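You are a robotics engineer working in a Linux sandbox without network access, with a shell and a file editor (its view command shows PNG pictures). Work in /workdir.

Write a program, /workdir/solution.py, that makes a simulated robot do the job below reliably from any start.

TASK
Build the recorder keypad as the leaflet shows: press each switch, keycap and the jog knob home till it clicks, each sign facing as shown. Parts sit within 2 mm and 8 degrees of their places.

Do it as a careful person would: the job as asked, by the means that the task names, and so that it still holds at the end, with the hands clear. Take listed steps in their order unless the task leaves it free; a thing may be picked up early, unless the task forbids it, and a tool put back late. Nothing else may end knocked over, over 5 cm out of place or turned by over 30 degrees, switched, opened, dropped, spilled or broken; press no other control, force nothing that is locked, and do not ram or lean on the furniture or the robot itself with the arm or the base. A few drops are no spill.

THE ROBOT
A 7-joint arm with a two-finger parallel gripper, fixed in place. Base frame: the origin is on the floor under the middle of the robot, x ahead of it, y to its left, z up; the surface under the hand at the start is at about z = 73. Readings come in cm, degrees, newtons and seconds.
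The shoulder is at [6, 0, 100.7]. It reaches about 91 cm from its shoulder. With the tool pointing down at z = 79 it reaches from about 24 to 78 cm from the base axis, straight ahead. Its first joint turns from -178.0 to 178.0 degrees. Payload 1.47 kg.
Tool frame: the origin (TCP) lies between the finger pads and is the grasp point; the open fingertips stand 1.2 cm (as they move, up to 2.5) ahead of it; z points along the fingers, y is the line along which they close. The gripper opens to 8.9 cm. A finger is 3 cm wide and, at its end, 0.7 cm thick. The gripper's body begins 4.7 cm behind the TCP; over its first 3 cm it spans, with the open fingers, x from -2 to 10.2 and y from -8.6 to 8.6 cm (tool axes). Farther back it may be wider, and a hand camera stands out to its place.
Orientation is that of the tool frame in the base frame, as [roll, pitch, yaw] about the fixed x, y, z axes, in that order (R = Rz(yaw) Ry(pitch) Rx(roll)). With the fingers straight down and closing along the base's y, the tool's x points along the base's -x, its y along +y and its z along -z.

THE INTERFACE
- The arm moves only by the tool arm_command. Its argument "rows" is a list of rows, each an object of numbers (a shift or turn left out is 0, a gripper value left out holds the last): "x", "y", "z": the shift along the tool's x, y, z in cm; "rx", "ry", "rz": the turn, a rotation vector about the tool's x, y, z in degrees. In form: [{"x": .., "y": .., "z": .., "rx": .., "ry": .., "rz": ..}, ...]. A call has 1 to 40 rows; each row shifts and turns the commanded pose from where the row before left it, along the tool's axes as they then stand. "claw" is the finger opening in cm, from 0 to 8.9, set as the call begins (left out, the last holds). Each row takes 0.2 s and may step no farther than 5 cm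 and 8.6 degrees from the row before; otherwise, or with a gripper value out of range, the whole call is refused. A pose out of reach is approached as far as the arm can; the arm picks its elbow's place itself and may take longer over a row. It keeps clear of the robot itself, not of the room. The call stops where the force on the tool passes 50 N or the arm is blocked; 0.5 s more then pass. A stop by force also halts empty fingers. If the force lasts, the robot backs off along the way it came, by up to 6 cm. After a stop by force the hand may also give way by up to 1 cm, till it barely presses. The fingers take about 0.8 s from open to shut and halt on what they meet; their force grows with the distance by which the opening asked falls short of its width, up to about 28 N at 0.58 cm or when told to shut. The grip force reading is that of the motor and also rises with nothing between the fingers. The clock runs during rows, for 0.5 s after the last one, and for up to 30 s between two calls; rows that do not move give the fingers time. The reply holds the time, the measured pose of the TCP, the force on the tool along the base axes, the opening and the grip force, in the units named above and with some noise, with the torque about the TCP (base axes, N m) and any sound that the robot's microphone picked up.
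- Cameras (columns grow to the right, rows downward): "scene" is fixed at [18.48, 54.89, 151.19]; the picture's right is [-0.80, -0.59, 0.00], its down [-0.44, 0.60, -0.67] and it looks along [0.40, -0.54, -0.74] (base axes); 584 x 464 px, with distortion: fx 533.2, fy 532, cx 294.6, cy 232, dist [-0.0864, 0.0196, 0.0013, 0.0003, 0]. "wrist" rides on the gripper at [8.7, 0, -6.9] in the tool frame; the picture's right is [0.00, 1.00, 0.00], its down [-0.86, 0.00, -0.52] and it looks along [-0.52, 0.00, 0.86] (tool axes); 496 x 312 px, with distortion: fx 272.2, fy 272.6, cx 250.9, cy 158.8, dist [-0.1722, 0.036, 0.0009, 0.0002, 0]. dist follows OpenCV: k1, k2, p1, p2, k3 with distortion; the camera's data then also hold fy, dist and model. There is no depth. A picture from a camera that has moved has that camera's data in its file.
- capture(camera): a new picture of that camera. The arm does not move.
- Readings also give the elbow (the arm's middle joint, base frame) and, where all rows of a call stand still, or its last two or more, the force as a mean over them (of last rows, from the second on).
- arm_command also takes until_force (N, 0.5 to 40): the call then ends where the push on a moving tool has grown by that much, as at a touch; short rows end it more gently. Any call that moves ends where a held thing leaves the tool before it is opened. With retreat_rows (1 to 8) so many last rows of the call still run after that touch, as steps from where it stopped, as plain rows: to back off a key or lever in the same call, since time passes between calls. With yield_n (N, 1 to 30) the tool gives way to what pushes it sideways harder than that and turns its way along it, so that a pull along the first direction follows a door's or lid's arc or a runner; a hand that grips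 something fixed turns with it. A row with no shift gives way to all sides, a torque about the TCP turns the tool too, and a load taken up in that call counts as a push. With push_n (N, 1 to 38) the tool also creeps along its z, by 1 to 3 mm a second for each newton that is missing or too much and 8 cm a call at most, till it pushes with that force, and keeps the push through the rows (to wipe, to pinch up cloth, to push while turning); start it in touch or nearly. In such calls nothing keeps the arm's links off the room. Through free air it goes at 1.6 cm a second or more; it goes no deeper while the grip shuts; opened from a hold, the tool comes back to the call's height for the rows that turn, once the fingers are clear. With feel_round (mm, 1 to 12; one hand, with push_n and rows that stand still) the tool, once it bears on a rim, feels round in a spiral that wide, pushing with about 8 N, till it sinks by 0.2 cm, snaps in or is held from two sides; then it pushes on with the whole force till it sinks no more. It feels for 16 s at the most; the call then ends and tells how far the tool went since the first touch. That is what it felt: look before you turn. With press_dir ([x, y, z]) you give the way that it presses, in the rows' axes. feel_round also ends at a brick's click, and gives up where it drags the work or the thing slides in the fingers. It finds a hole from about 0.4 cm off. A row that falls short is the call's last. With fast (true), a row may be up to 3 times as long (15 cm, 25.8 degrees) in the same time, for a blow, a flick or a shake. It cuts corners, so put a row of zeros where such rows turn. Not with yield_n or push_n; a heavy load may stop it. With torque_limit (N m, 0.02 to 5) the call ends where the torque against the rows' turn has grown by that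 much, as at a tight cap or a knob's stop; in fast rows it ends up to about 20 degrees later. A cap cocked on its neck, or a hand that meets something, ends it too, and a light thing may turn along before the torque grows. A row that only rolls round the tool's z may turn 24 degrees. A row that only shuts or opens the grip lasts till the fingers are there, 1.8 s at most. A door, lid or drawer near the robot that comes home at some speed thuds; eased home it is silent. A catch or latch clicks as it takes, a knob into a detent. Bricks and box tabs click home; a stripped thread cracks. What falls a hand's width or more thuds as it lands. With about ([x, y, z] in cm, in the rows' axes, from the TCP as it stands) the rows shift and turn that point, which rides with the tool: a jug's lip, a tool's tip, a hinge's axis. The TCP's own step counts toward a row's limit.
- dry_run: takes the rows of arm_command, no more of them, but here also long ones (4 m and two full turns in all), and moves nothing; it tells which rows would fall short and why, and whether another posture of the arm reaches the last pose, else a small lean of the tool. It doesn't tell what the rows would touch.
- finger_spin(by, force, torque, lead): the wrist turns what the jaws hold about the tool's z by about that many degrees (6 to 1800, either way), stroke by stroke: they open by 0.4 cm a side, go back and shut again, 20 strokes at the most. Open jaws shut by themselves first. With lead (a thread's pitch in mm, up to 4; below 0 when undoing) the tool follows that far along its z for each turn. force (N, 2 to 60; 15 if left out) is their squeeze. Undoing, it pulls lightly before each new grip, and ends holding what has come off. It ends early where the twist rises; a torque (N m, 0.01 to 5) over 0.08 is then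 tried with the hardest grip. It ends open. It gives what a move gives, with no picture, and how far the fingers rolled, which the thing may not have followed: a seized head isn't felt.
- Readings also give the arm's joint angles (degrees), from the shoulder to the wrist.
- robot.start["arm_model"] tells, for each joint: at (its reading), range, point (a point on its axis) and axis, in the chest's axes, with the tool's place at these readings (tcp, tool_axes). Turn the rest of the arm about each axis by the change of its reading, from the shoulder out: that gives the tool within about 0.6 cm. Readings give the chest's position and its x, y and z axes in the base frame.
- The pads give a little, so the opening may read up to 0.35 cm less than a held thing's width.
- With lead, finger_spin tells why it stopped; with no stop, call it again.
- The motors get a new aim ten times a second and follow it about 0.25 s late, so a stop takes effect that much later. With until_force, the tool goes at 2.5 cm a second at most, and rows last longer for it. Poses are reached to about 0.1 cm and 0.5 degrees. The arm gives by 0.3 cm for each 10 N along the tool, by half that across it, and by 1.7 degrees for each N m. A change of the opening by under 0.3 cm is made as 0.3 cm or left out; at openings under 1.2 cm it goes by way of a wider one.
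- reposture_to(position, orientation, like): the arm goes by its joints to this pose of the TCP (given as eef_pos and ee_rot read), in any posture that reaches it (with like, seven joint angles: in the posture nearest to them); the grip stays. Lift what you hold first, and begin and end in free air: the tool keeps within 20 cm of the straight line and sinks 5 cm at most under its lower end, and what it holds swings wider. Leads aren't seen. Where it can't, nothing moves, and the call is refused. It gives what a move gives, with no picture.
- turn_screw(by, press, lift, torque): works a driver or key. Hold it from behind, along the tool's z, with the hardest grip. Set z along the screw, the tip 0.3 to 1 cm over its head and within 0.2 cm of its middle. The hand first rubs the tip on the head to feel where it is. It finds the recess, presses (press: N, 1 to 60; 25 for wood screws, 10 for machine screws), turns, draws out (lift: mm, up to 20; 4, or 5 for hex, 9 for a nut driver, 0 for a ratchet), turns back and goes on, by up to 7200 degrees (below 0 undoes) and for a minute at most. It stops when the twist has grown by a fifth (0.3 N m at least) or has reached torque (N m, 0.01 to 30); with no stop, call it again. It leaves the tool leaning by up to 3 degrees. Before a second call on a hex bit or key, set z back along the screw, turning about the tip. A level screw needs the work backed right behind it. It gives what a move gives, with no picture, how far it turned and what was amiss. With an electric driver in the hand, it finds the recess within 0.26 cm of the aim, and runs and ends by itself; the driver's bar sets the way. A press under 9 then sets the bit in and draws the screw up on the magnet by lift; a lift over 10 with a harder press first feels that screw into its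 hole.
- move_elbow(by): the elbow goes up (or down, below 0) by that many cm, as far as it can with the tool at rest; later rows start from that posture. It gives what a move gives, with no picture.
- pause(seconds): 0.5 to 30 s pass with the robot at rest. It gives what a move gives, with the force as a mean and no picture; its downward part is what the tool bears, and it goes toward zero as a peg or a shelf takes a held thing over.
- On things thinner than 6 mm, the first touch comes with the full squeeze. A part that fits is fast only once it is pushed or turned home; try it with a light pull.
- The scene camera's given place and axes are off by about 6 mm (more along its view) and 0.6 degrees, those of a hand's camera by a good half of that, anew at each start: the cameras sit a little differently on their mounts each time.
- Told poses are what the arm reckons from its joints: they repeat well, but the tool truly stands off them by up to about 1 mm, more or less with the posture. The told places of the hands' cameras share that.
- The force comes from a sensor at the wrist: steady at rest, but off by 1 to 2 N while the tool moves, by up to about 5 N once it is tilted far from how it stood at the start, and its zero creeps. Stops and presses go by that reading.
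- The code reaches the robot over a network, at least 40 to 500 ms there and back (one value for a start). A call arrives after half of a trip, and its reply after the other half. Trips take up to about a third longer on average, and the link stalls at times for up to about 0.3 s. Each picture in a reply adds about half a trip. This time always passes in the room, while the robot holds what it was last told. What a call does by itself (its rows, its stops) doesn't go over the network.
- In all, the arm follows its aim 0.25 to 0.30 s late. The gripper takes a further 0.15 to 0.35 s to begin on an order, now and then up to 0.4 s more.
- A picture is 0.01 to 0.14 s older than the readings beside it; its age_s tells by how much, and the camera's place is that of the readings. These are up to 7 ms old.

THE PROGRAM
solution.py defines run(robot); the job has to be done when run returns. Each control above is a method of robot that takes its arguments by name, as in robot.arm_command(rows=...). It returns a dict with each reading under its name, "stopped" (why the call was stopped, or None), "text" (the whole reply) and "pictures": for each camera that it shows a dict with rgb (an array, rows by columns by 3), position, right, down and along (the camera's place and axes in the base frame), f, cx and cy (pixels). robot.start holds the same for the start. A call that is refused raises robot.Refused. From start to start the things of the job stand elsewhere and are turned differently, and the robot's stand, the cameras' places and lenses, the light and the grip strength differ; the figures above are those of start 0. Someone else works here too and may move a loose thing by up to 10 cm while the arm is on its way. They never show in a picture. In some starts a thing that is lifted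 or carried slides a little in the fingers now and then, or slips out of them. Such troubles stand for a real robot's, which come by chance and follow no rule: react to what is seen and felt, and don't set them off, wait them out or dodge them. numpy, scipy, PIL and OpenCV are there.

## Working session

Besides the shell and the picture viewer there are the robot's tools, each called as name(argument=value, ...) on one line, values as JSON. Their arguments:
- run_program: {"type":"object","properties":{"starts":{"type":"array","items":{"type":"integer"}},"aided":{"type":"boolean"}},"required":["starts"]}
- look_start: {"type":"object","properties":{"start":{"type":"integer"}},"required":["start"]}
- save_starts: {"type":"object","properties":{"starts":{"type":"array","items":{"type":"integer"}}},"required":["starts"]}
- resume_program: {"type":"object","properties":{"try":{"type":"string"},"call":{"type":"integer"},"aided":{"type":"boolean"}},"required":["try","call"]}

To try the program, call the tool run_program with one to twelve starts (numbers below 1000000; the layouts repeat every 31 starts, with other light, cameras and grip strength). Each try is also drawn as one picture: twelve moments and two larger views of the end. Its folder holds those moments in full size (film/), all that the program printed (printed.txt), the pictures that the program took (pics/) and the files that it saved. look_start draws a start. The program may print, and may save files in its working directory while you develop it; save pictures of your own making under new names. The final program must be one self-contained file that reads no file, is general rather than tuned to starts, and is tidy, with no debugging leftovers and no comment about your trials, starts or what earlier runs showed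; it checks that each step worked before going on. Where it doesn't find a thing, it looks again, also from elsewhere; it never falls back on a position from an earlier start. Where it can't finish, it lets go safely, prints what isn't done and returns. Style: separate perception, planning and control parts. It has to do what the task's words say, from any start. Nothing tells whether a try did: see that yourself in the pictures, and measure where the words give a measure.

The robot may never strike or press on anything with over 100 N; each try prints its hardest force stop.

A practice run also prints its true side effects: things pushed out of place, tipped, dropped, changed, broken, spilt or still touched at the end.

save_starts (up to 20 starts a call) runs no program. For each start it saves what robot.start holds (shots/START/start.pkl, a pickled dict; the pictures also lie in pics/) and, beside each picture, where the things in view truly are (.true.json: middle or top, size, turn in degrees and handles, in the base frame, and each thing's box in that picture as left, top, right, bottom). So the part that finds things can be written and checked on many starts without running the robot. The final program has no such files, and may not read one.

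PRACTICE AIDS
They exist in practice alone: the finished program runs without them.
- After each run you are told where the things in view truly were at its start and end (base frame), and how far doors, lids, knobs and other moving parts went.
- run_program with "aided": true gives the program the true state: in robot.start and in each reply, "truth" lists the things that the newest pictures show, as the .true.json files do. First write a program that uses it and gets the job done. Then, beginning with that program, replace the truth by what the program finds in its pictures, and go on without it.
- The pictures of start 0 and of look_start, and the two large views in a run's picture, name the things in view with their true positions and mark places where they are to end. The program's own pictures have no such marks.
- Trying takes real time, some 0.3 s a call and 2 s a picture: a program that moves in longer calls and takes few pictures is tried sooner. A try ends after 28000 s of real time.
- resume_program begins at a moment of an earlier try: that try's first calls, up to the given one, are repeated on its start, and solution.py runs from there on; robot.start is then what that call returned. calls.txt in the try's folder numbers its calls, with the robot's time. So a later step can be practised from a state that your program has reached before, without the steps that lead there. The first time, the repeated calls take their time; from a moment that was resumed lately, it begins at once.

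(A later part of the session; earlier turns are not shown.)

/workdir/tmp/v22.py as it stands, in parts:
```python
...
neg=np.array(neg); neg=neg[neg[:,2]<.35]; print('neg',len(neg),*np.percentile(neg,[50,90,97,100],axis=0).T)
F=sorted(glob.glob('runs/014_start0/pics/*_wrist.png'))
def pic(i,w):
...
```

View /workdir/runs/034_start117/film.png

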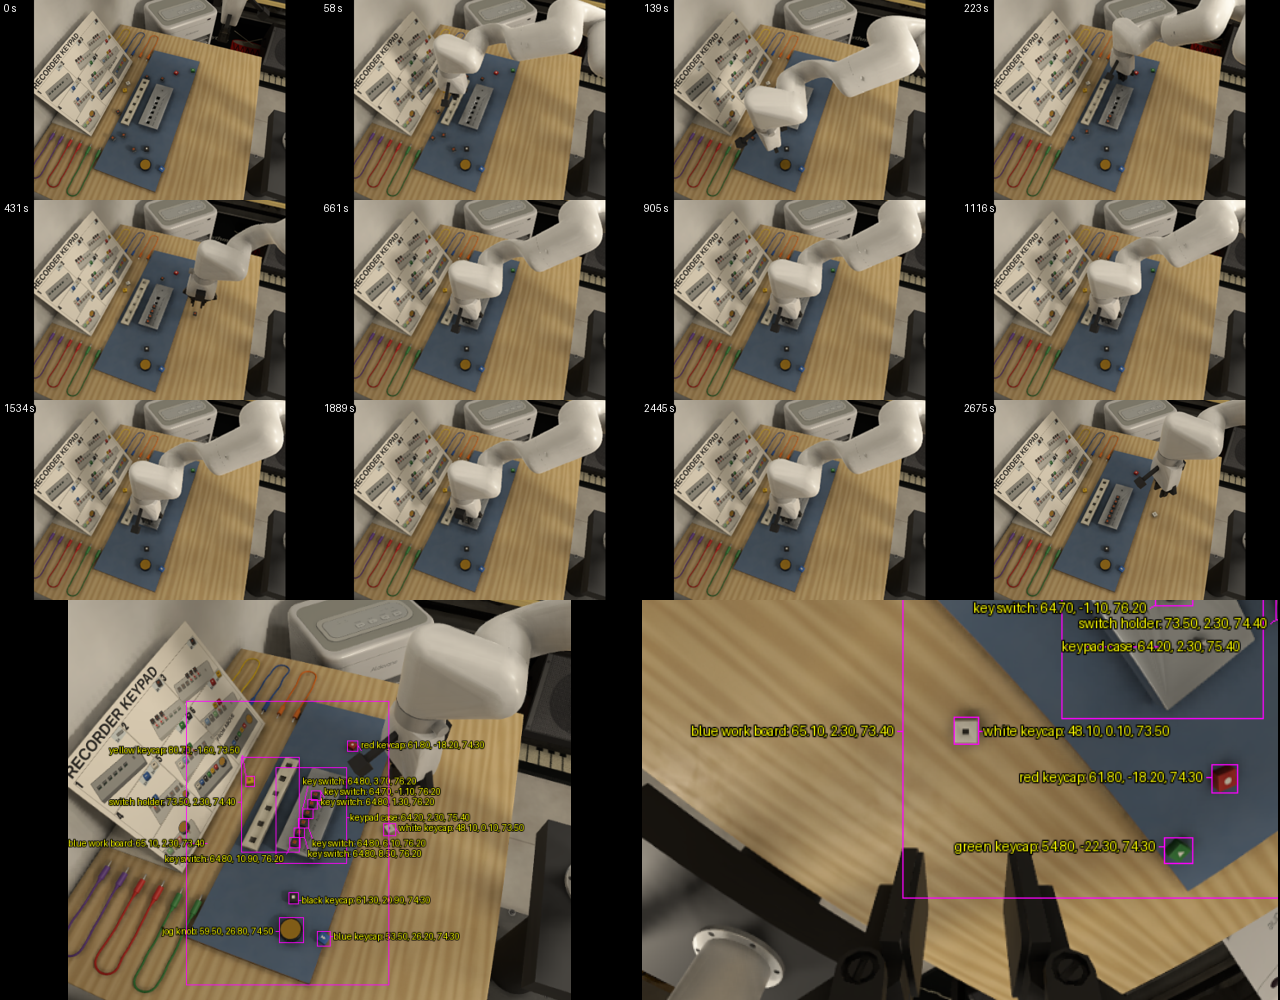

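```bash
cd /workdir && cat src/c_parts.py src/c_search.py
```

```text
# ======================================================================================
# Perception: the parts
# ======================================================================================

LENS_BLUR = 0.8      # in pixels
SIDE_SHADE = 0.53    # how much darker in tone a side is than a top
LEAST_SCORE = 0.5

# Tones of each material, as mean and spread.
MATERIALS = {
    "white": ((0.0, 0.01, 5.33), (0.08, 0.03, 0.19)),
    "grey": ((0.02, -0.015, 4.42), (0.11, 0.03, 0.22)),
    "black": ((0.08, -0.01, 4.06), (0.11, 0.03, 0.24)),
    "blue": ((0.88, -0.03, 4.6), (0.18, 0.03, 0.18)),
    "green": ((0.1, 0.52, 4.5), (0.12, 0.1, 0.18)),
    "yellow": ((-1.2, 0.41, 4.86), (0.24, 0.09, 0.18)),
    "olive": ((-0.9, 0.3, 4.15), (0.4, 0.14, 0.27)),
    "red": ((-0.93, -0.45, 4.44), (0.2, 0.08, 0.18)),
    "orange": ((-0.88, -0.11, 4.68), (0.24, 0.05, 0.3)),
    "gold": ((-1.12, 0.35, 4.76), (0.27, 0.09, 0.35)),
}


def density(tone, mean, scatter):
    deviation = (tone - np.float32(mean)) / np.float32(scatter)
    return np.exp(-0.5 * np.sum(deviation ** 2, axis=-1)) / ((2 * np.pi) ** 1.5 * np.prod(scatter))


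@dataclass
class Face:
    corners: np.ndarray    # counter-clockwise seen from outside
    material: str

    def __post_init__(self):
        area = np.cross(self.corners, np.roll(self.corners, -1, axis=0)).sum(axis=0) / 2
        self.area, self.normal, self.middle = np.linalg.norm(area), unit(area), self.corners.mean(axis=0)

    def holds(self, points):
        inward = np.cross(self.normal, np.roll(self.corners, -1, axis=0) - self.corners)
        within = np.all(np.sum((points[:, None] - self.corners) * inward, axis=-1) >= 0, axis=1)
        return within & (np.abs((points - self.middle) @ self.normal) < 0.09)

    def spots(self, spacing):
        """Points spread evenly over the face."""
        along = unit(self.corners[1] - self.corners[0])
        axes = np.array([along, np.cross(self.normal, along)])
        flat = (self.corners - self.middle) @ axes.T
        steps = [np.linspace(low, high, 2 * int((high - low) / spacing + 1.5) + 1)[1::2]
                 for low, high in zip(flat.min(axis=0), flat.max(axis=0))]
        points = self.middle + lattice(*steps) @ axes
        return points[self.holds(points)]


def prism(bottom, top, material):
    sides = [np.array([bottom[i - 1], bottom[i], top[i], top[i - 1]]) for i in range(len(top))]
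    return [Face(corners, material) for corners in (bottom[::-1], *sides, top)]


class Shape:
    """A part's looks: convex layers stacked along its z, from its foot up.

    `rests` are the tilts at which it lies still; `flips` and `quarters` keep its outline but not its looks.
    """

    def __init__(self, layers, rests, flips=(0,), quarters=(0,)):
        self.layers = layers
        self.rests = np.array([turn(yaw * Z) @ turn(tilt * Y) @ Z for tilt in rests for yaw in QUARTERS])
        self.lookalikes = [np.r_[0, 0, 0, np.radians(turn_vector(turn(flip * X) @ turn(yaw * Z)))]
                           for flip in flips for yaw in quarters]
        self.corners = np.vstack([face.corners for layer in layers for face in layer])
        self.height = self.corners[:, 2].max()
        self.middle = self.height / 2 * Z
        self.radius = np.linalg.norm(self.corners - self.middle, axis=1).max()
        faces = [face for layer in layers for face in layer]
        self.materials = sorted({face.material for face in faces})
        rows = []
        for face in faces:
            spots = face.spots(self.radius / 5)
            covered = np.any([other.holds(spots) & (other.area < face.area or other.normal @ face.normal < 0)
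                              for other in faces if abs(other.normal @ face.normal) > 0.99], axis=0)
            rows += [(spot - self.middle, face.normal * face.area / len(spots), self.materials.index(face.material))
                     for spot in spots[~covered]]
        self.spots, self.spot_areas, self.spot_materials = map(np.array, zip(*rows))
        self.main_material = self.materials[np.bincount(self.spot_materials, self.spot_areas[:, 2].clip(0)).argmax()]

    def seen_from(self, eye):
        """The faces turned to the eye, the hindmost first."""
        layers = sorted(self.layers, key=lambda layer: -abs(eye[2] - np.mean([f.middle[2] for f in layer])))
        return [face for layer in layers for face in layer if (eye - face.middle) @ face.normal > 0]


class Window:
    """The piece of a picture around a part, in which the part's shape is drawn and compared."""
    FINE = 4

    def __init__(self, picture, shape, pose):
        self.picture, self.shape = picture, shape
        self.to_camera = inverse(picture.camera)
        middle = apply(self.to_camera @ pose, shape.middle)
        self.scale = picture.focal[0] / max(middle[2], 5.0)
        self.size = 2 * int((shape.radius + 0.5) * self.scale + 4)
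        self.corner = np.round(picture.pixels(middle) - self.size / 2)
        self.grid = np.stack(np.meshgrid(*[np.arange(self.size)] * 2), axis=-1) + self.corner
        self.rgb, self.free = sample(picture.rgb, self.grid), sample(picture.free, self.grid)
        self.painted = None    # the faces, their colours and the background, as last compared

    def faces(self, pose):
        return self.shape.seen_from(inverse(self.to_camera @ pose)[:3, 3])

    def draw(self, pose, faces, colours, sigma):
        """The faces in the given colours (four channels), blurred."""
        pixels = self.picture.pixels(apply(self.to_camera @ pose, np.vstack([f.corners for f in faces])))
        pixels = np.round(((pixels - self.corner + 0.5) * self.FINE - 0.5) * 16).astype(np.int32)
        canvas = np.zeros((self.size * self.FINE, self.size * self.FINE, 4), np.uint8)
        first = 0
        for face, colour in zip(faces, colours.tolist()):
            cv2.fillConvexPoly(canvas, pixels[first:first + len(face.corners)], colour, cv2.LINE_8, 4)
            first += len(face.corners)
        return blur(cv2.resize(canvas, (self.size, self.size), interpolation=cv2.INTER_AREA), sigma)

    def compare(self, pose, sigma):
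        """Paints the faces in the colours in which they are seen; gives what that leaves unexplained."""
        faces = self.faces(pose)
        labels = 255 * np.eye(len(faces), len(faces) + 3)
        cover = np.dstack([self.draw(pose, faces, labels[:, k:k + 4], np.hypot(sigma, LENS_BLUR))
                           for k in range(0, len(faces), 4)])[..., :len(faces)] / 255
        seen, open_share = blur(self.rgb, sigma), 1 - cover.sum(axis=-1, keepdims=True)
        behind = spread(self.rgb, (open_share[..., 0] > 0.985) * self.free, 2.5)
        rest = seen - open_share * behind
        design = (cover * self.free[..., None]).reshape(-1, len(faces))
        plain = design.T @ seen.reshape(-1, 3) / (design.sum(axis=0)[:, None] + 1e-3)
        colours = np.linalg.solve(design.T @ design + 0.5 * np.eye(len(faces)),
                                  design.T @ rest.reshape(-1, 3) + 0.5 * plain).clip(0, 255)
        self.painted = faces, colours, behind
        return (rest - cover @ colours.astype(np.float32)) * self.free[..., None]

    @cached_property
    def evidence(self):
        """For each of the part's materials, how much likelier it is at each pixel than the surroundings."""
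        tone = sample(self.picture.tones, self.grid)
        around = disc(0.55 * self.size, 0, 48)[:, :2] + self.corner + self.size / 2
        around = sample(self.picture.tones, around[None])[sample(self.picture.free, around[None]) > 0.99]
        around = around[density(around, *MATERIALS["orange"]) < 0.5]    # the stem of the next switch
        around = np.vstack([around, BOARD_TONES, WOOD_TONES])
        ground = np.mean([density(tone, one - 0.15 * Z, (0.09, 0.03, 0.3)) for one in around], axis=0)
        own = np.array([density(tone, mean - shade * SIDE_SHADE * Z, np.multiply(scatter, 1 + 0.35 * shade))
                        for mean, scatter in map(MATERIALS.get, self.shape.materials) for shade in (0, 1)])
        glare = self.rgb[..., 0] > 248
        return np.log((own + 0.2) / (ground + 0.2)).clip(np.where(glare, 0.5, -3), 3) * self.free

    def overflow(self, pose):
        """The evidence for the part's main colour just outside its outline, where there should be none."""
        faces = self.faces(pose)
        outside = self.draw(pose, faces, np.full((len(faces), 4), 255), LENS_BLUR)[..., 0] < 128
        gap = ndimage.distance_transform_edt(outside) / self.scale
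        index = 2 * self.shape.materials.index(self.shape.main_material)
        sure = ndimage.binary_opening(self.evidence[index] > 2, iterations=2)
        return 3 * np.sum(sure & (gap > 0.1) & (gap < 0.9)) / self.scale ** 2

    def scorer(self, centre):
        """A function that sums the evidence under many poses (turns and middles) at once."""
        evidence = np.pad(self.evidence, ((0, 0), (1, 1), (1, 1)))
        origin = self.picture.project(centre)
        flatten = (self.picture.project(centre + 0.1 * np.eye(3)) - origin).T / 0.1
        toward = unit(self.picture.camera[:3, 3] - centre)
        shape = self.shape

        def score(turns, middles):
            places = (middles - centre) @ flatten.T + origin - self.corner
            pixels = flatten @ turns @ shape.spots.T + places[..., None]
            columns, rows = np.moveaxis((pixels + 1.5).clip(0, self.size + 1).astype(int), 1, 0)
            areas = np.maximum(toward @ turns @ shape.spot_areas.T, 0)
            shaded = turns[:, 2] @ unit(shape.spot_areas).T < 0.5
            return np.sum(areas * evidence[2 * shape.spot_materials + shaded, rows, columns], axis=1)
        return score

    def motion(self, pose, twists):
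        """How fast the part's visible surface moves in the picture along each twist."""
        toward = unit(inverse(self.to_camera @ pose)[:3, 3])
        share = np.maximum(self.shape.spot_areas @ toward, 0)
        rest, *moved = (self.picture.project(apply(turned_about(pose, self.shape.middle, 0.01 * twist),
                                                   self.shape.spots + self.shape.middle))
                        for twist in (np.zeros(6), *twists))
        return ((moved - rest) * np.sqrt(share / share.sum())[:, None] / 0.01).reshape(len(twists), -1)

    def slopes(self, pose, sigma, steps):
        """How the painted drawing changes with each of the steps."""
        faces, colours, behind = self.painted
        colours = np.column_stack([colours, np.full(len(faces), 255)])
        columns = []
        for step in steps:
            change = np.subtract(*(self.draw(turned_about(pose, self.shape.middle, way * step), faces, colours,
                                             np.hypot(sigma, LENS_BLUR)) for way in (1, -1))) / 2
            columns.append(((change[..., :3] - change[..., 3:] / 255 * behind) * self.free[..., None]).ravel())
        return np.column_stack(columns)


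def turned_about(pose, point, twist):
    """Like nudged, with the turn about a point of the posed thing."""
    return nudged(pose @ make_pose(position=point), twist) @ make_pose(position=-point)


def refine(pictures, shape, pose, freedom=np.eye(6), sigmas=(1.8, 1.2, 0.8, 0.7, 0.7, 0.7)):
    """Moves a part's pose till its drawing matches the pictures.

    Each row of `freedom` is a twist about the part's middle along which it may move.
    """
    windows = [Window(picture, shape, pose) for picture in pictures]
    motion = np.hstack([window.motion(pose, freedom) for window in windows])
    strengths, ways = np.linalg.eigh(motion @ motion.T / len(windows))
    steps = 0.6 * (ways / np.sqrt(strengths + 9)).T @ freedom    # each moves the drawing by about 0.6 px
    start, gone = pose, np.zeros(len(steps))
    for sigma in sigmas:
        error = np.concatenate([window.compare(pose, sigma).ravel() for window in windows])
        slopes = np.vstack([window.slopes(pose, sigma, steps) for window in windows])
        weighted = slopes.T / (400 + 4 * error ** 2)
        change = np.linalg.solve(weighted @ slopes + 0.1 * np.eye(len(steps)), weighted @ error - 0.1 * gone)
        gone += np.clip(1.5 * change, -2, 2)
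        pose = turned_about(start, shape.middle, gone @ steps)
    return pose


def misfit(windows, pose):
    return sum(np.log1p(np.sum(window.compare(pose, 0.7) ** 2, axis=-1) / 400).sum() for window in windows)


def search(pictures, shape, centre, count, effort=1.0):
    """The likeliest few poses of a part whose middle is near `centre`, each with its score."""
    scorers = [Window(picture, shape, make_pose(position=centre - shape.middle)).scorer(centre)
               for picture in pictures]
    chance = np.random.default_rng(0)
    upright = turn(np.outer(np.arange(0, 360, 7), Z))
    turns = np.vstack([upright, Rotation.random(int(1200 * effort), chance).as_matrix()])
    middles = np.tile(centre, (len(turns), 1))
    scores = sum(score(turns, middles) for score in scorers)
    kept = np.r_[np.argsort(-scores)[:int(36 * effort)], np.argsort(-scores[:len(upright)])[:3]]
    turns, middles = turns[kept], middles[kept]
    for stride in np.geomspace(0.2, 0.04, 9):
        jolts = chance.normal(0, stride, (len(kept), 24, 6))
        jolts[:, 0] = 0
        turns = np.repeat(turns, 24, axis=0) @ turn(np.degrees(jolts[..., 3:]).reshape(-1, 3))
        middles = (middles[:, None] + jolts[..., :3]).reshape(-1, 3)
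        scores = sum(score(turns, middles) for score in scorers)
        best = scores.reshape(-1, 24).argmax(axis=1) + 24 * np.arange(len(kept))
        turns, middles, scores = turns[best], middles[best], scores[best]
    found = []
    for index in np.argsort(-scores):
        axes = turn(np.degrees(shape.lookalikes)[:, 3:])[..., 2] @ turns[index].T
        if len(found) < count and all(np.max(axes @ pose[:3, 2]) < 0.95 for pose, _ in found):
            found.append((make_pose(turns[index], middles[index] - turns[index] @ shape.middle),
                          scores[index] / len(pictures)))
    return found


def arrow(tail, tip, half):
    corners = np.array([[tail, half, 0], [tail, -half, 0], [tip, 0, 0]])
    return corners if tip > tail else corners[::-1]


def cap_shape(material, ink, *marks):
    body = prism(square(0.84, 0.05), square(0.86, 1.05), material)
    return Shape([body + [Face(mark + 1.13 * Z, ink) for mark in marks]], (0, 90, 180), (0, 180), QUARTERS)


# Edges are rounded, so the shapes are drawn a little smaller than the parts measure.
SHAPES = {
    "switch": Shape([prism(disc(0.19, 0, 8), disc(0.19, 0.33, 8), "grey"),
                     prism(square(0.665, 0.33), square(0.665, 0.83), "white"),
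                     prism(square(0.745, 0.83), square(0.745, 1.6), "grey"),
                     prism(square(0.345, 1.6), square(0.345, 1.66), "orange"),
                     prism(disc(0.22, 1.66, 4), disc(0.22, 2.0, 4), "orange")], (0, 30, 90, 150)),
    "white": cap_shape("white", "grey", arrow(0.41, -0.06, 0.285), arrow(0.01, -0.455, 0.285)),
    "blue": cap_shape("blue", "white", arrow(-0.41, 0.06, 0.285), arrow(-0.01, 0.455, 0.285)),
    "black": cap_shape("black", "white", square(0.29, 0)),
    "green": cap_shape("green", "white", arrow(-0.23, 0.42, 0.37)),
    "yellow": cap_shape("yellow", "olive", rectangle(0.1, 0.32, x=-0.19), rectangle(0.1, 0.32, x=0.19)),
    "red": cap_shape("red", "white", disc(0.34, 0)),
    "knob": Shape([prism(disc(2.08, 0.03, 24), disc(2.08, 1.47, 24), "black") + [Face(disc(1.83, 1.53, 24), "gold")]],
                  (0, 180), (0, 180)),
}
# On the grey case, only its orange top tells where a switch is.
SEATED_SHAPES = dict(SHAPES, switch=Shape(SHAPES["switch"].layers[3:], (0,)))


@dataclass(eq=False)
class Part:
    kind: str
    pose: np.ndarray
    resting: bool = False    # it lies on a level surface, so its tilt is known exactly
    score: float = 0.0

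    @property
    def middle(self):
        return apply(self.pose, SHAPES[self.kind].middle)

    def blocks(self):
        fit, shape = FITS[self.kind], SHAPES[self.kind]
        body, stem = np.array([[fit.width, fit.width, fit.band[1]], [0.5, 0.5, shape.height]]) / 2
        return [Block(self.pose @ make_pose(position=half[2] * Z), half) for half in (body, stem)]


def veil(picture, blocks):
    """The pixels that show the blocks."""
    mask = np.zeros(picture.free.shape, np.uint8)
    for block, piece in itertools.product(blocks, lattice(*[np.arange(-7, 8, 2) / 8] * 2, [0])):
        corners = (piece + lattice([-1, 1], [-1, 1], [-8, 8]) / 8) * block.half
        cv2.fillConvexPoly(mask, picture.outline(apply(block.pose, corners)), 1)
    return cv2.dilate(mask, np.ones((5, 5), np.uint8)) > 0


def floor_under(points, blocks):
    return np.max([blocks[name].top_under(points) for name in ("board", "holder", "case")], axis=0)


def lay_out_things(pictures, plan, blocks):
    """A plan of whatever lies on the desk, the board, the holder or the case."""
    floor = floor_under(plan.points(BOARD_Z), blocks)
    odd, coloured = [], []
    for picture in pictures:
        ground = is_like(picture, WOOD_TONES) | is_like(picture, BOARD_TONES) & veil(picture, [blocks["board"]])
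        neutral = np.all(np.abs(picture.tones[..., :2] - (0.04, 0)) < (0.3, 0.1), axis=-1)
        pale = neutral & (picture.tones[..., 2] > 4.45) & veil(picture, [blocks["holder"], blocks["case"]])
        odd.append(~ground & ~pale)
        coloured.append(~ground & ~neutral & ~is_like(picture, BOARD_TONES))
    odd, coloured = (plan.lay_out(pictures, images, floor + 0.7)[0] for images in (odd, coloured))
    points = plan.points(floor + 1.1)
    holes = np.vstack([apply(blocks["case"].pose, KEY_PLACES), apply(blocks["holder"].pose, POCKET_PLACES)])
    at_hole = np.any([np.linalg.norm(plan.xy - hole[:2], axis=-1) < 1.2 for hole in holes], axis=0)
    along = apply(inverse(blocks["board"].pose), points)[..., 0]
    on_desk = (np.abs(along) < DESK_HALF_WIDTH - 1.5) & (blocks["leaflet"].distance(points) > 0.2)
    return np.where(at_hole, np.minimum(4 * blur(coloured, 1), 1), odd) * on_desk


def best_views(pictures, point, blocks, count=3):
    """The nearest few pictures that have a clear sight of the point."""
    def clear(picture):
        ray = point + np.outer(np.arange(1.5, 8, 0.5), unit(picture.camera[:3, 3] - point))
        return picture.shows(point) and clearance(ray, blocks.values()) > 0.2
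    return sorted(filter(clear, pictures), key=lambda picture: np.linalg.norm(picture.camera[:3, 3] - point))[:count]


def likely_kinds(views, point):
    """The kinds of part whose main colour is seen at the point."""
    ball = point + lattice(*[np.linspace(-0.5, 0.5, 5)] * 3)
    tone = np.hstack([sample(view.tones, view.project(ball)[None]) for view in views])
    fits = np.array([density(tone, mean - SIDE_SHADE / 3 * Z, np.multiply(scatter, 1.4))
                     for mean, scatter in MATERIALS.values()])
    share = dict(zip(MATERIALS, np.mean(fits > 0.15 * fits.max(axis=0) + 0.01, axis=(1, 2))))
    share["grey"] += share["white"]    # a switch on its head shows only its white base
    return [kind for kind, shape in SHAPES.items() if share[shape.main_material] > 0.12]


def has_lead(view, part):
    """Whether a strong colour runs on well beyond the supposed part, as it does from a patch plug."""
    radius, steps = SHAPES[part.kind].radius, np.arange(-4.5, 4.51, 0.1)
    flat = lattice(steps, steps, [0]).reshape(len(steps), len(steps), 3)
    pixels = view.project(part.middle + flat)
    colour, away = sample(view.tones, pixels)[..., :2] * (1, 2.5), np.linalg.norm(flat, axis=-1)
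    around = colour[(away > radius + 0.5) & (sample(view.free, pixels) > 0.99)]
    own = np.median(colour[away < 0.7], axis=0)
    contrast = np.percentile(np.linalg.norm(around - own, axis=-1), 22)
    labels, _ = ndimage.label(np.linalg.norm(colour - own, axis=-1) < 0.5 * contrast, np.ones((3, 3)))
    joined = (labels > 0) & np.isin(labels, labels[away < 0.7])
    return np.linalg.norm(own) > 0.5 and contrast > 0.4 and np.any(away[joined] > radius + 1.6)


def guess_parts(views, point):
    """What may lie at the point: a rough pose and a score for each kind that has the colours seen there."""
    guesses = []
    for kind in likely_kinds(views, point) if views else ():
        (pose, score), = search(views, SHAPES[kind], point, 1, effort=0.3)
        if score > LEAST_SCORE:
            overflow = np.mean([Window(view, SHAPES[kind], pose).overflow(pose) for view in views])
            guesses.append(Part(kind, pose, score=score - 3 * overflow))
    return [part for part in guesses
            if part.score > LEAST_SCORE and np.mean([has_lead(view, part) for view in views]) < 0.5]


def find_parts(pictures, plan, things, blocks):
    """Guesses for all things in a plan, the best first."""
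    things = things * ndimage.binary_opening(things > 0.3, np.ones((3, 3)))
    peaks = blur(things, 0.45 / Plan.CELL) + 0.3 * blur(things, 1.2 / Plan.CELL)
    guesses = []
    for xy in plan.xy[(peaks == ndimage.maximum_filter(peaks, 7)) & (peaks > 0.5)]:
        point = np.r_[xy, 0.7 + np.mean(floor_under(np.r_[xy, BOARD_Z] + square(0.5, 0), blocks))]
        guesses += guess_parts(best_views(pictures, point, blocks), point)
    return sorted(guesses, key=lambda part: -part.score)


def level_freedom(pose):
    """The twists that shift a part or turn it about the vertical."""
    return np.vstack([np.hstack([pose[:3, :3], np.zeros((3, 3))]), np.r_[0, 0, 0, pose[2, :3]]])


def is_on_floor(shape, pose, blocks):
    corners = apply(pose, shape.corners)
    floor = floor_under(apply(pose, shape.middle), blocks)
    floors = [floor, floor - POCKET_DEPTH] if floor > BOARD_Z + 0.5 else [floor]
    return np.min(np.abs(corners[:, 2].min() - 0.05 - np.array(floors))) < 0.22


def best_lookalike(windows, pose, twists):
    """Of the poses that share the part's outline, the one that matches its looks."""
    return min((turned_about(pose, windows[0].shape.middle, twist) for twist in twists),
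               key=lambda other: misfit(windows, other))


def locate(pictures, kind, centre, blocks):
    """The exact pose of a part from close pictures; one that rests on a level surface is preferred."""
    shape = SHAPES[kind]
    found = search(pictures, shape, centre, 3)
    windows = [Window(picture, shape, found[0][0]) for picture in pictures]
    options = []
    for rough, score in found:
        free = refine(pictures, shape, best_lookalike(windows, rough, shape.lookalikes), sigmas=(1.8, 1.2, 0.8))
        free = refine(pictures, shape, best_lookalike(windows, free, shape.lookalikes), sigmas=(0.8, 0.7, 0.7))
        options.append((1.15 * misfit(windows, free) + 100, Part(kind, free, False, score)))
        for up in shape.rests[shape.rests @ free[2, :3] > np.cos(np.radians(22))]:
            pose = turned_about(free, shape.middle, np.r_[0, 0, 0, np.radians(swing(up, free[2, :3]))])
            pose = refine(pictures, shape, pose, level_freedom(pose), (1.5, 1.0, 0.7))
            if is_on_floor(shape, pose, blocks):
                pose = best_lookalike(windows, pose, shape.lookalikes)
                pose = refine(pictures, shape, pose, level_freedom(pose), (0.8, 0.7, 0.7))
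                options.append((misfit(windows, pose), Part(kind, pose, True, score)))
    return min(options, key=lambda option: option[0])[1]


def confirm(pictures, guess, blocks):
    """The exact pose of a guessed part, or None if close pictures do not show such a part."""
    guesses = guess_parts(pictures, guess.middle)
    least = max([0.5 * SHAPES[guess.kind].radius ** 3] + [0.6 * other.score for other in guesses])
    borne_out = [other for other in guesses if other.kind == guess.kind and other.score > least]
    return locate(pictures, guess.kind, borne_out[0].middle, blocks) if borne_out else None


def sight(picture, part, freedom=None, shapes=SHAPES):
    """The part as one more picture shows it; unless told otherwise, it keeps its height and tilt.

    Its score tells how much worse the drawing matches a little to any side, which is 1 on bare ground.
    """
    shape = shapes[part.kind]
    freedom = level_freedom(part.pose)[[0, 1, 3]] if freedom is None else freedom
    pose = refine([picture], shape, part.pose, freedom, (2.5, 1.8, 1.2, 0.8, 0.7, 0.7, 0.7))
    windows = [Window(picture, shape, pose)]
    beside = min(misfit(windows, shifted(pose, picture.camera[:3, :3] @ step)) for step in disc(0.18, 0, 4))
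    return Part(part.kind, pose, part.resting, (beside + 20) / (misfit(windows, pose) + 20))


def is_near(seen, expected, slack, angle_slack):
    angle = np.linalg.norm(turn_vector(expected.pose[:3, :3].T @ seen.pose[:3, :3]))
    return np.linalg.norm(seen.middle - expected.middle) < slack and (angle < angle_slack or seen.kind == "knob")


def is_where_expected(seen, expected, slack):
    return seen.score > 1.04 and is_near(seen, expected, slack, 8)


def faces_right(picture, part):
    """False if the part's sign would clearly match the picture better when turned."""
    windows = [Window(picture, SHAPES[part.kind], part.pose)]
    as_is, *turned = (misfit(windows, part.pose @ make_pose(turn(yaw * Z))) for yaw in QUARTERS)
    return as_is < 1.08 * min(turned) + 20


def has_slid(picture, held):
    """Whether a part no longer lies between the fingers as it was taken."""
    expected = Part(held.kind, picture.tool @ held.pose)
    freedom = np.array([np.r_[held.pose[0, :3], 0, 0, 0], np.r_[0, 0, 0, held.pose[1, :3]]])
    return not is_near(sight(picture, expected, freedom), expected, 0.25, 15)
```

```bash
cd /workdir && ls runs/034_start117/pics | grep png | sed 's/_wrist.png//' | sort -n | tr '\n' ' '; cat runs/034_start117/pics/922_wrist.json; cat dev/mont.py; cat dev/trace.py
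```

```text
000 000_scene.png 004 007 009 014 016 019 021 023 026 028 031 033 036 038 041 045 048 050 053 067 069 072 079 095 101 103 106 114 123 131 133 136 150 155 157 159 161 163 166 168 171 173 175 185 187 189 191 194 196 198 200 203 205 207 223 225 227 235 249 256 258 260 267 276 283 285 287 295 297 299 301 303 305 308 310 312 314 317 331 333 335 344 347 349 351 353 355 357 359 361 364 366 372 382 390 392 394 400 410 415 417 419 428 430 432 434 436 438 440 442 445 447 449 451 462 465 467 473 583 585 587 589 591 593 595 597 599 601 605 612 725 727 729 731 733 735 737 739 741 743 745 753 865 869 871 873 875 877 879 881 884 886 888 894 902 904 906 908 910 912 914 916 918 920 922 929 1033 1035 1039 1041 1043 1045 1047 1049 1051 1053 1055 1064 1174 1176 1178 1180 1182 1184 1186 1188 1190 1192 1194 1202 1305 1307 1309 1311 1313 1315 1317 1319 1321 1323 1326 1335 1444 1446 1448 1450 1452 1456 1458 1460 1462 1464 1466 1474 1587 1589 1591 1593 1595 1597 1599 1601 1603 1605 1607 1613 1718 1720 1722 1724 1726 1728 1730 1732 1734 1736 1738 1746 1849 1851 1853 1855 1857 1859 1861 1863 1865 1867 1869 1880 {"position": [50.14, -7.28, 89.21], "right": [-0.7823, -0.623, 0.0026], "down": [-0.5325, 0.6707, 0.5165], "along": [-0.3235, 0.4027, -0.8563], "f": 272.2, "cx": 250.9, "cy": 158.8, "fy": 272.6, "dist": [-0.1722, 0.036, 0.0009, 0.0002, 0], "model": "radial", "age_s": 0.033}import sys, pickle, cv2, numpy as np
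def load(f):
    if f.endswith('.pkl'):
        r=pickle.load(open(f,'rb')); return list(r['pictures'].values())[0]['rgb'][...,::-1]
    return cv2.imread(f)
def montage(ims,cols,out,scale=1):
    ims=[cv2.resize(np.ascontiguousarray(i),None,fx=scale,fy=scale,interpolation=cv2.INTER_CUBIC) for i in ims]
    h=max(i.shape[0] for i in ims); w=max(i.shape[1] for i in ims)
    ims=[cv2.copyMakeBorder(i,0,h-i.shape[0]+2,0,w-i.shape[1]+2,cv2.BORDER_CONSTANT) for i in ims]
    while len(ims)%cols: ims.append(ims[0]*0)
    cv2.imwrite(out,np.vstack([np.hstack(ims[i:i+cols]) for i in range(0,len(ims),cols)]))
if __name__=='__main__':
    montage([load(f) for f in sys.argv[3:]],int(sys.argv[1]),'/workdir/tmp/m.png',float(sys.argv[2]))


# ---------------- development only: records calls and traces steps ----------------
import pickle, time, traceback
_log = open('trace.txt', 'w', buffering=1); _rec = []; _T = {'t': 0, 'truth': [], 'pic': 0}
np.set_printoptions(suppress=True, precision=2, linewidth=200)
def _say(*a): print(f"[{len(_rec)} {_T['t']:.0f}s p{_T['pic']}]", *a, file=_log)
class _Proxy:
    def __init__(s, robot): s.r = robot; s.start = robot.start; s.Refused = robot.Refused
    def __getattr__(s, name):
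        def call(**kw):
            try: r = getattr(s.r, name)(**kw)
            except s.r.Refused as e:
                _rec.append((name, kw, str(e))); _say('REFUSED', name, str(e)[:200]); raise
            _rec.append((name, kw, dict(r, pictures={c: dict(p, rgb=None) for c, p in (r.get('pictures') or {}).items()}))); _T['t'] = r.get('t', _T['t'])
            if name == 'capture': _T['truth'] = r.get('truth', []); _T['pic'] += 1
            if name == 'reposture_to': _say('  repost', np.round(r['joint angles']))
            if r.get('heard'): _say('  heard', r['heard'], kw.get('push_n'))
            if r.get('stopped') and 'as much as was asked' not in str(r['stopped']): _say('  STOP', str(r['stopped'])[:200], r['ft_force'])
            return r
        return call
def _near(p):
    T = [t for t in _T['truth'] if 'yaw' in t and p.kind in t['name'] and 'holder' not in t['name']]
    if not T: return ''
    t = min(T, key=lambda t: np.linalg.norm(p.middle - t['centre']))
    return f"| err{p.middle - t['centre']} y{t['yaw']:.0f} T{t['tilt']} {t['foot_top_z']}"
def _p(p): return 'None' if p is None else f"{p.kind}{p.middle} y{bearing(p.pose[:3,0]):.0f} T{tilt_of(p.pose):.0f}{'r' if p.resting else ''} s{p.score:.1f}"
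_kept = []
def _keep(name, r, a):
    if name in ('sight', 'confirm'):
        P = a[0] if name == 'confirm' else [a[0]]; c = P[0].calibration
        _kept.append(dict(name=name, last=_T['pic'], n=len(P), kind=a[1].kind, pose=a[1].pose, out=None if r is None else r.pose, hand=name == 'sight' and len(a) == 3, seated=len(a) == 4, cal=(c.correction, c.margin, c.cast)))
    if name == 'take_stock':
        b = a[0].bench; c = a[1][0].calibration
        _kept.append(dict(name=name, last=_T['pic'], n=len(a[1]), bench=(b.board, b.holder, b.leaflet), case=a[0].case, done=a[0].steps_done, cal=(c.correction, c.margin, c.cast), tools=[p.tool for p in a[1]]))
def _wrap(owner, name, after):
    f = owner[name] if isinstance(owner, dict) else getattr(owner, name)
    def g(*a, **k):
        t0 = time.process_time(); r = f(*a, **k); _keep(name, r, a); _say(' ', name, after(r, *a), f'{time.process_time()-t0:.0f}s' if time.process_time()-t0 > 3 else ''); return r
    owner.__setitem__(name, g) if isinstance(owner, dict) else setattr(owner, name, g)
def _tr(t, p): return 'None' if t is None else f"h{heading_of(t.grasp):.0f}>{heading_of(t.release):.0f} lean{180-tilt_of(t.grasp):.0f}>{180-tilt_of(t.release):.0f} w{t.width:.2f} o{t.opening:.2f} in{(inverse(t.grasp)@p.pose)[:3,3]} T>{tilt_of(t.release@inverse(t.grasp)@p.pose):.0f} at{t.release[:2,3]}"
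_G = globals()
_wrap(_G, 'confirm', lambda r, P, g, *a: f"{len(P)} {_p(r)} {_near(r or g)}")
_wrap(_G, 'sight', lambda r, P, p, *a: f"{'HAND' if len(a)==1 else ''} d{(r.middle-p.middle)@P.tool[:3,:3]} a{np.linalg.norm(turn_vector(p.pose[:3,:3].T@r.pose[:3,:3])):.1f} s{r.score:.2f} {_near(r)}")
_wrap(_G, 'plan_fitting', lambda r, p, *a: _tr(r, p))
_wrap(_G, 'plan_staging', lambda r, p, *a: _tr(r, p))
_wrap(_G, 'fit_edges', lambda r, P, p, *a: f"{len(P)} {r[0][:3,3]} y{bearing(r[0][:3,0]):.1f} T{tilt_of(r[0]):.1f} d{twist_between(p,r[0])[:3]} share {r[1]:.2f}")
_wrap(Scene, 'take_stock', lambda r, s, P: ' '.join(f'{p.kind[:3]}{p.middle[:2].round()}{p.score:.1f}' for p in s.loose))
_wrap(Arm, 'feel_to', lambda r, a, g, f, st: f"{f}N {r} e{twist_between(g,a.pose)[:3]} F{_rec[-1][2]['ft_force']}")
_wrap(Arm, 'set_fingers', lambda r, a, w: f"{w:.2f}>{a.opening} J{a.joints.round()}")
_off = Arm.offset_from
def _of(a, p):
    import sys
    if sys._getframe(1).f_code.co_name != 'touch_down': _say(' ', 'offset_from', _off(a, p))
    return _off(a, p)
Arm.offset_from = _of
_attempt = Builder.attempt
def _att(s, kind, place):
    _say('ATTEMPT', step_name(s.steps_done()))
    try: return _attempt(s, kind, place)
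    except Setback as e:
        _say('SETBACK', e); _T['n'] = _T.get('n', 0) + 1
        if _T['n'] > MAX_SETBACKS: raise RuntimeError('too many setbacks')
        raise
Builder.attempt = _att
MAX_SETBACKS = 6
_run = run
def run(robot):
    try: _run(_Proxy(robot))
    except Exception: _say(traceback.format_exc()[-(30 if _T.get('n',0)>MAX_SETBACKS else 900):])
    finally:
        pickle.dump((dict(robot.start), _rec, _kept), open('rec.pkl', 'wb'))
```

```bash
cd /workdir && P=runs/034_start117/pics; python dev/mont.py 3 1 $P/415_wrist.png $P/417_wrist.png $P/419_wrist.png $P/447_wrist.png $P/449_wrist.png $P/451_wrist.png $P/462_wrist.png $P/465_wrist.png $P/467_wrist.png $P/473_wrist.png $P/601_wrist.png $P/612_wrist.png
```

```text
(no output)
```

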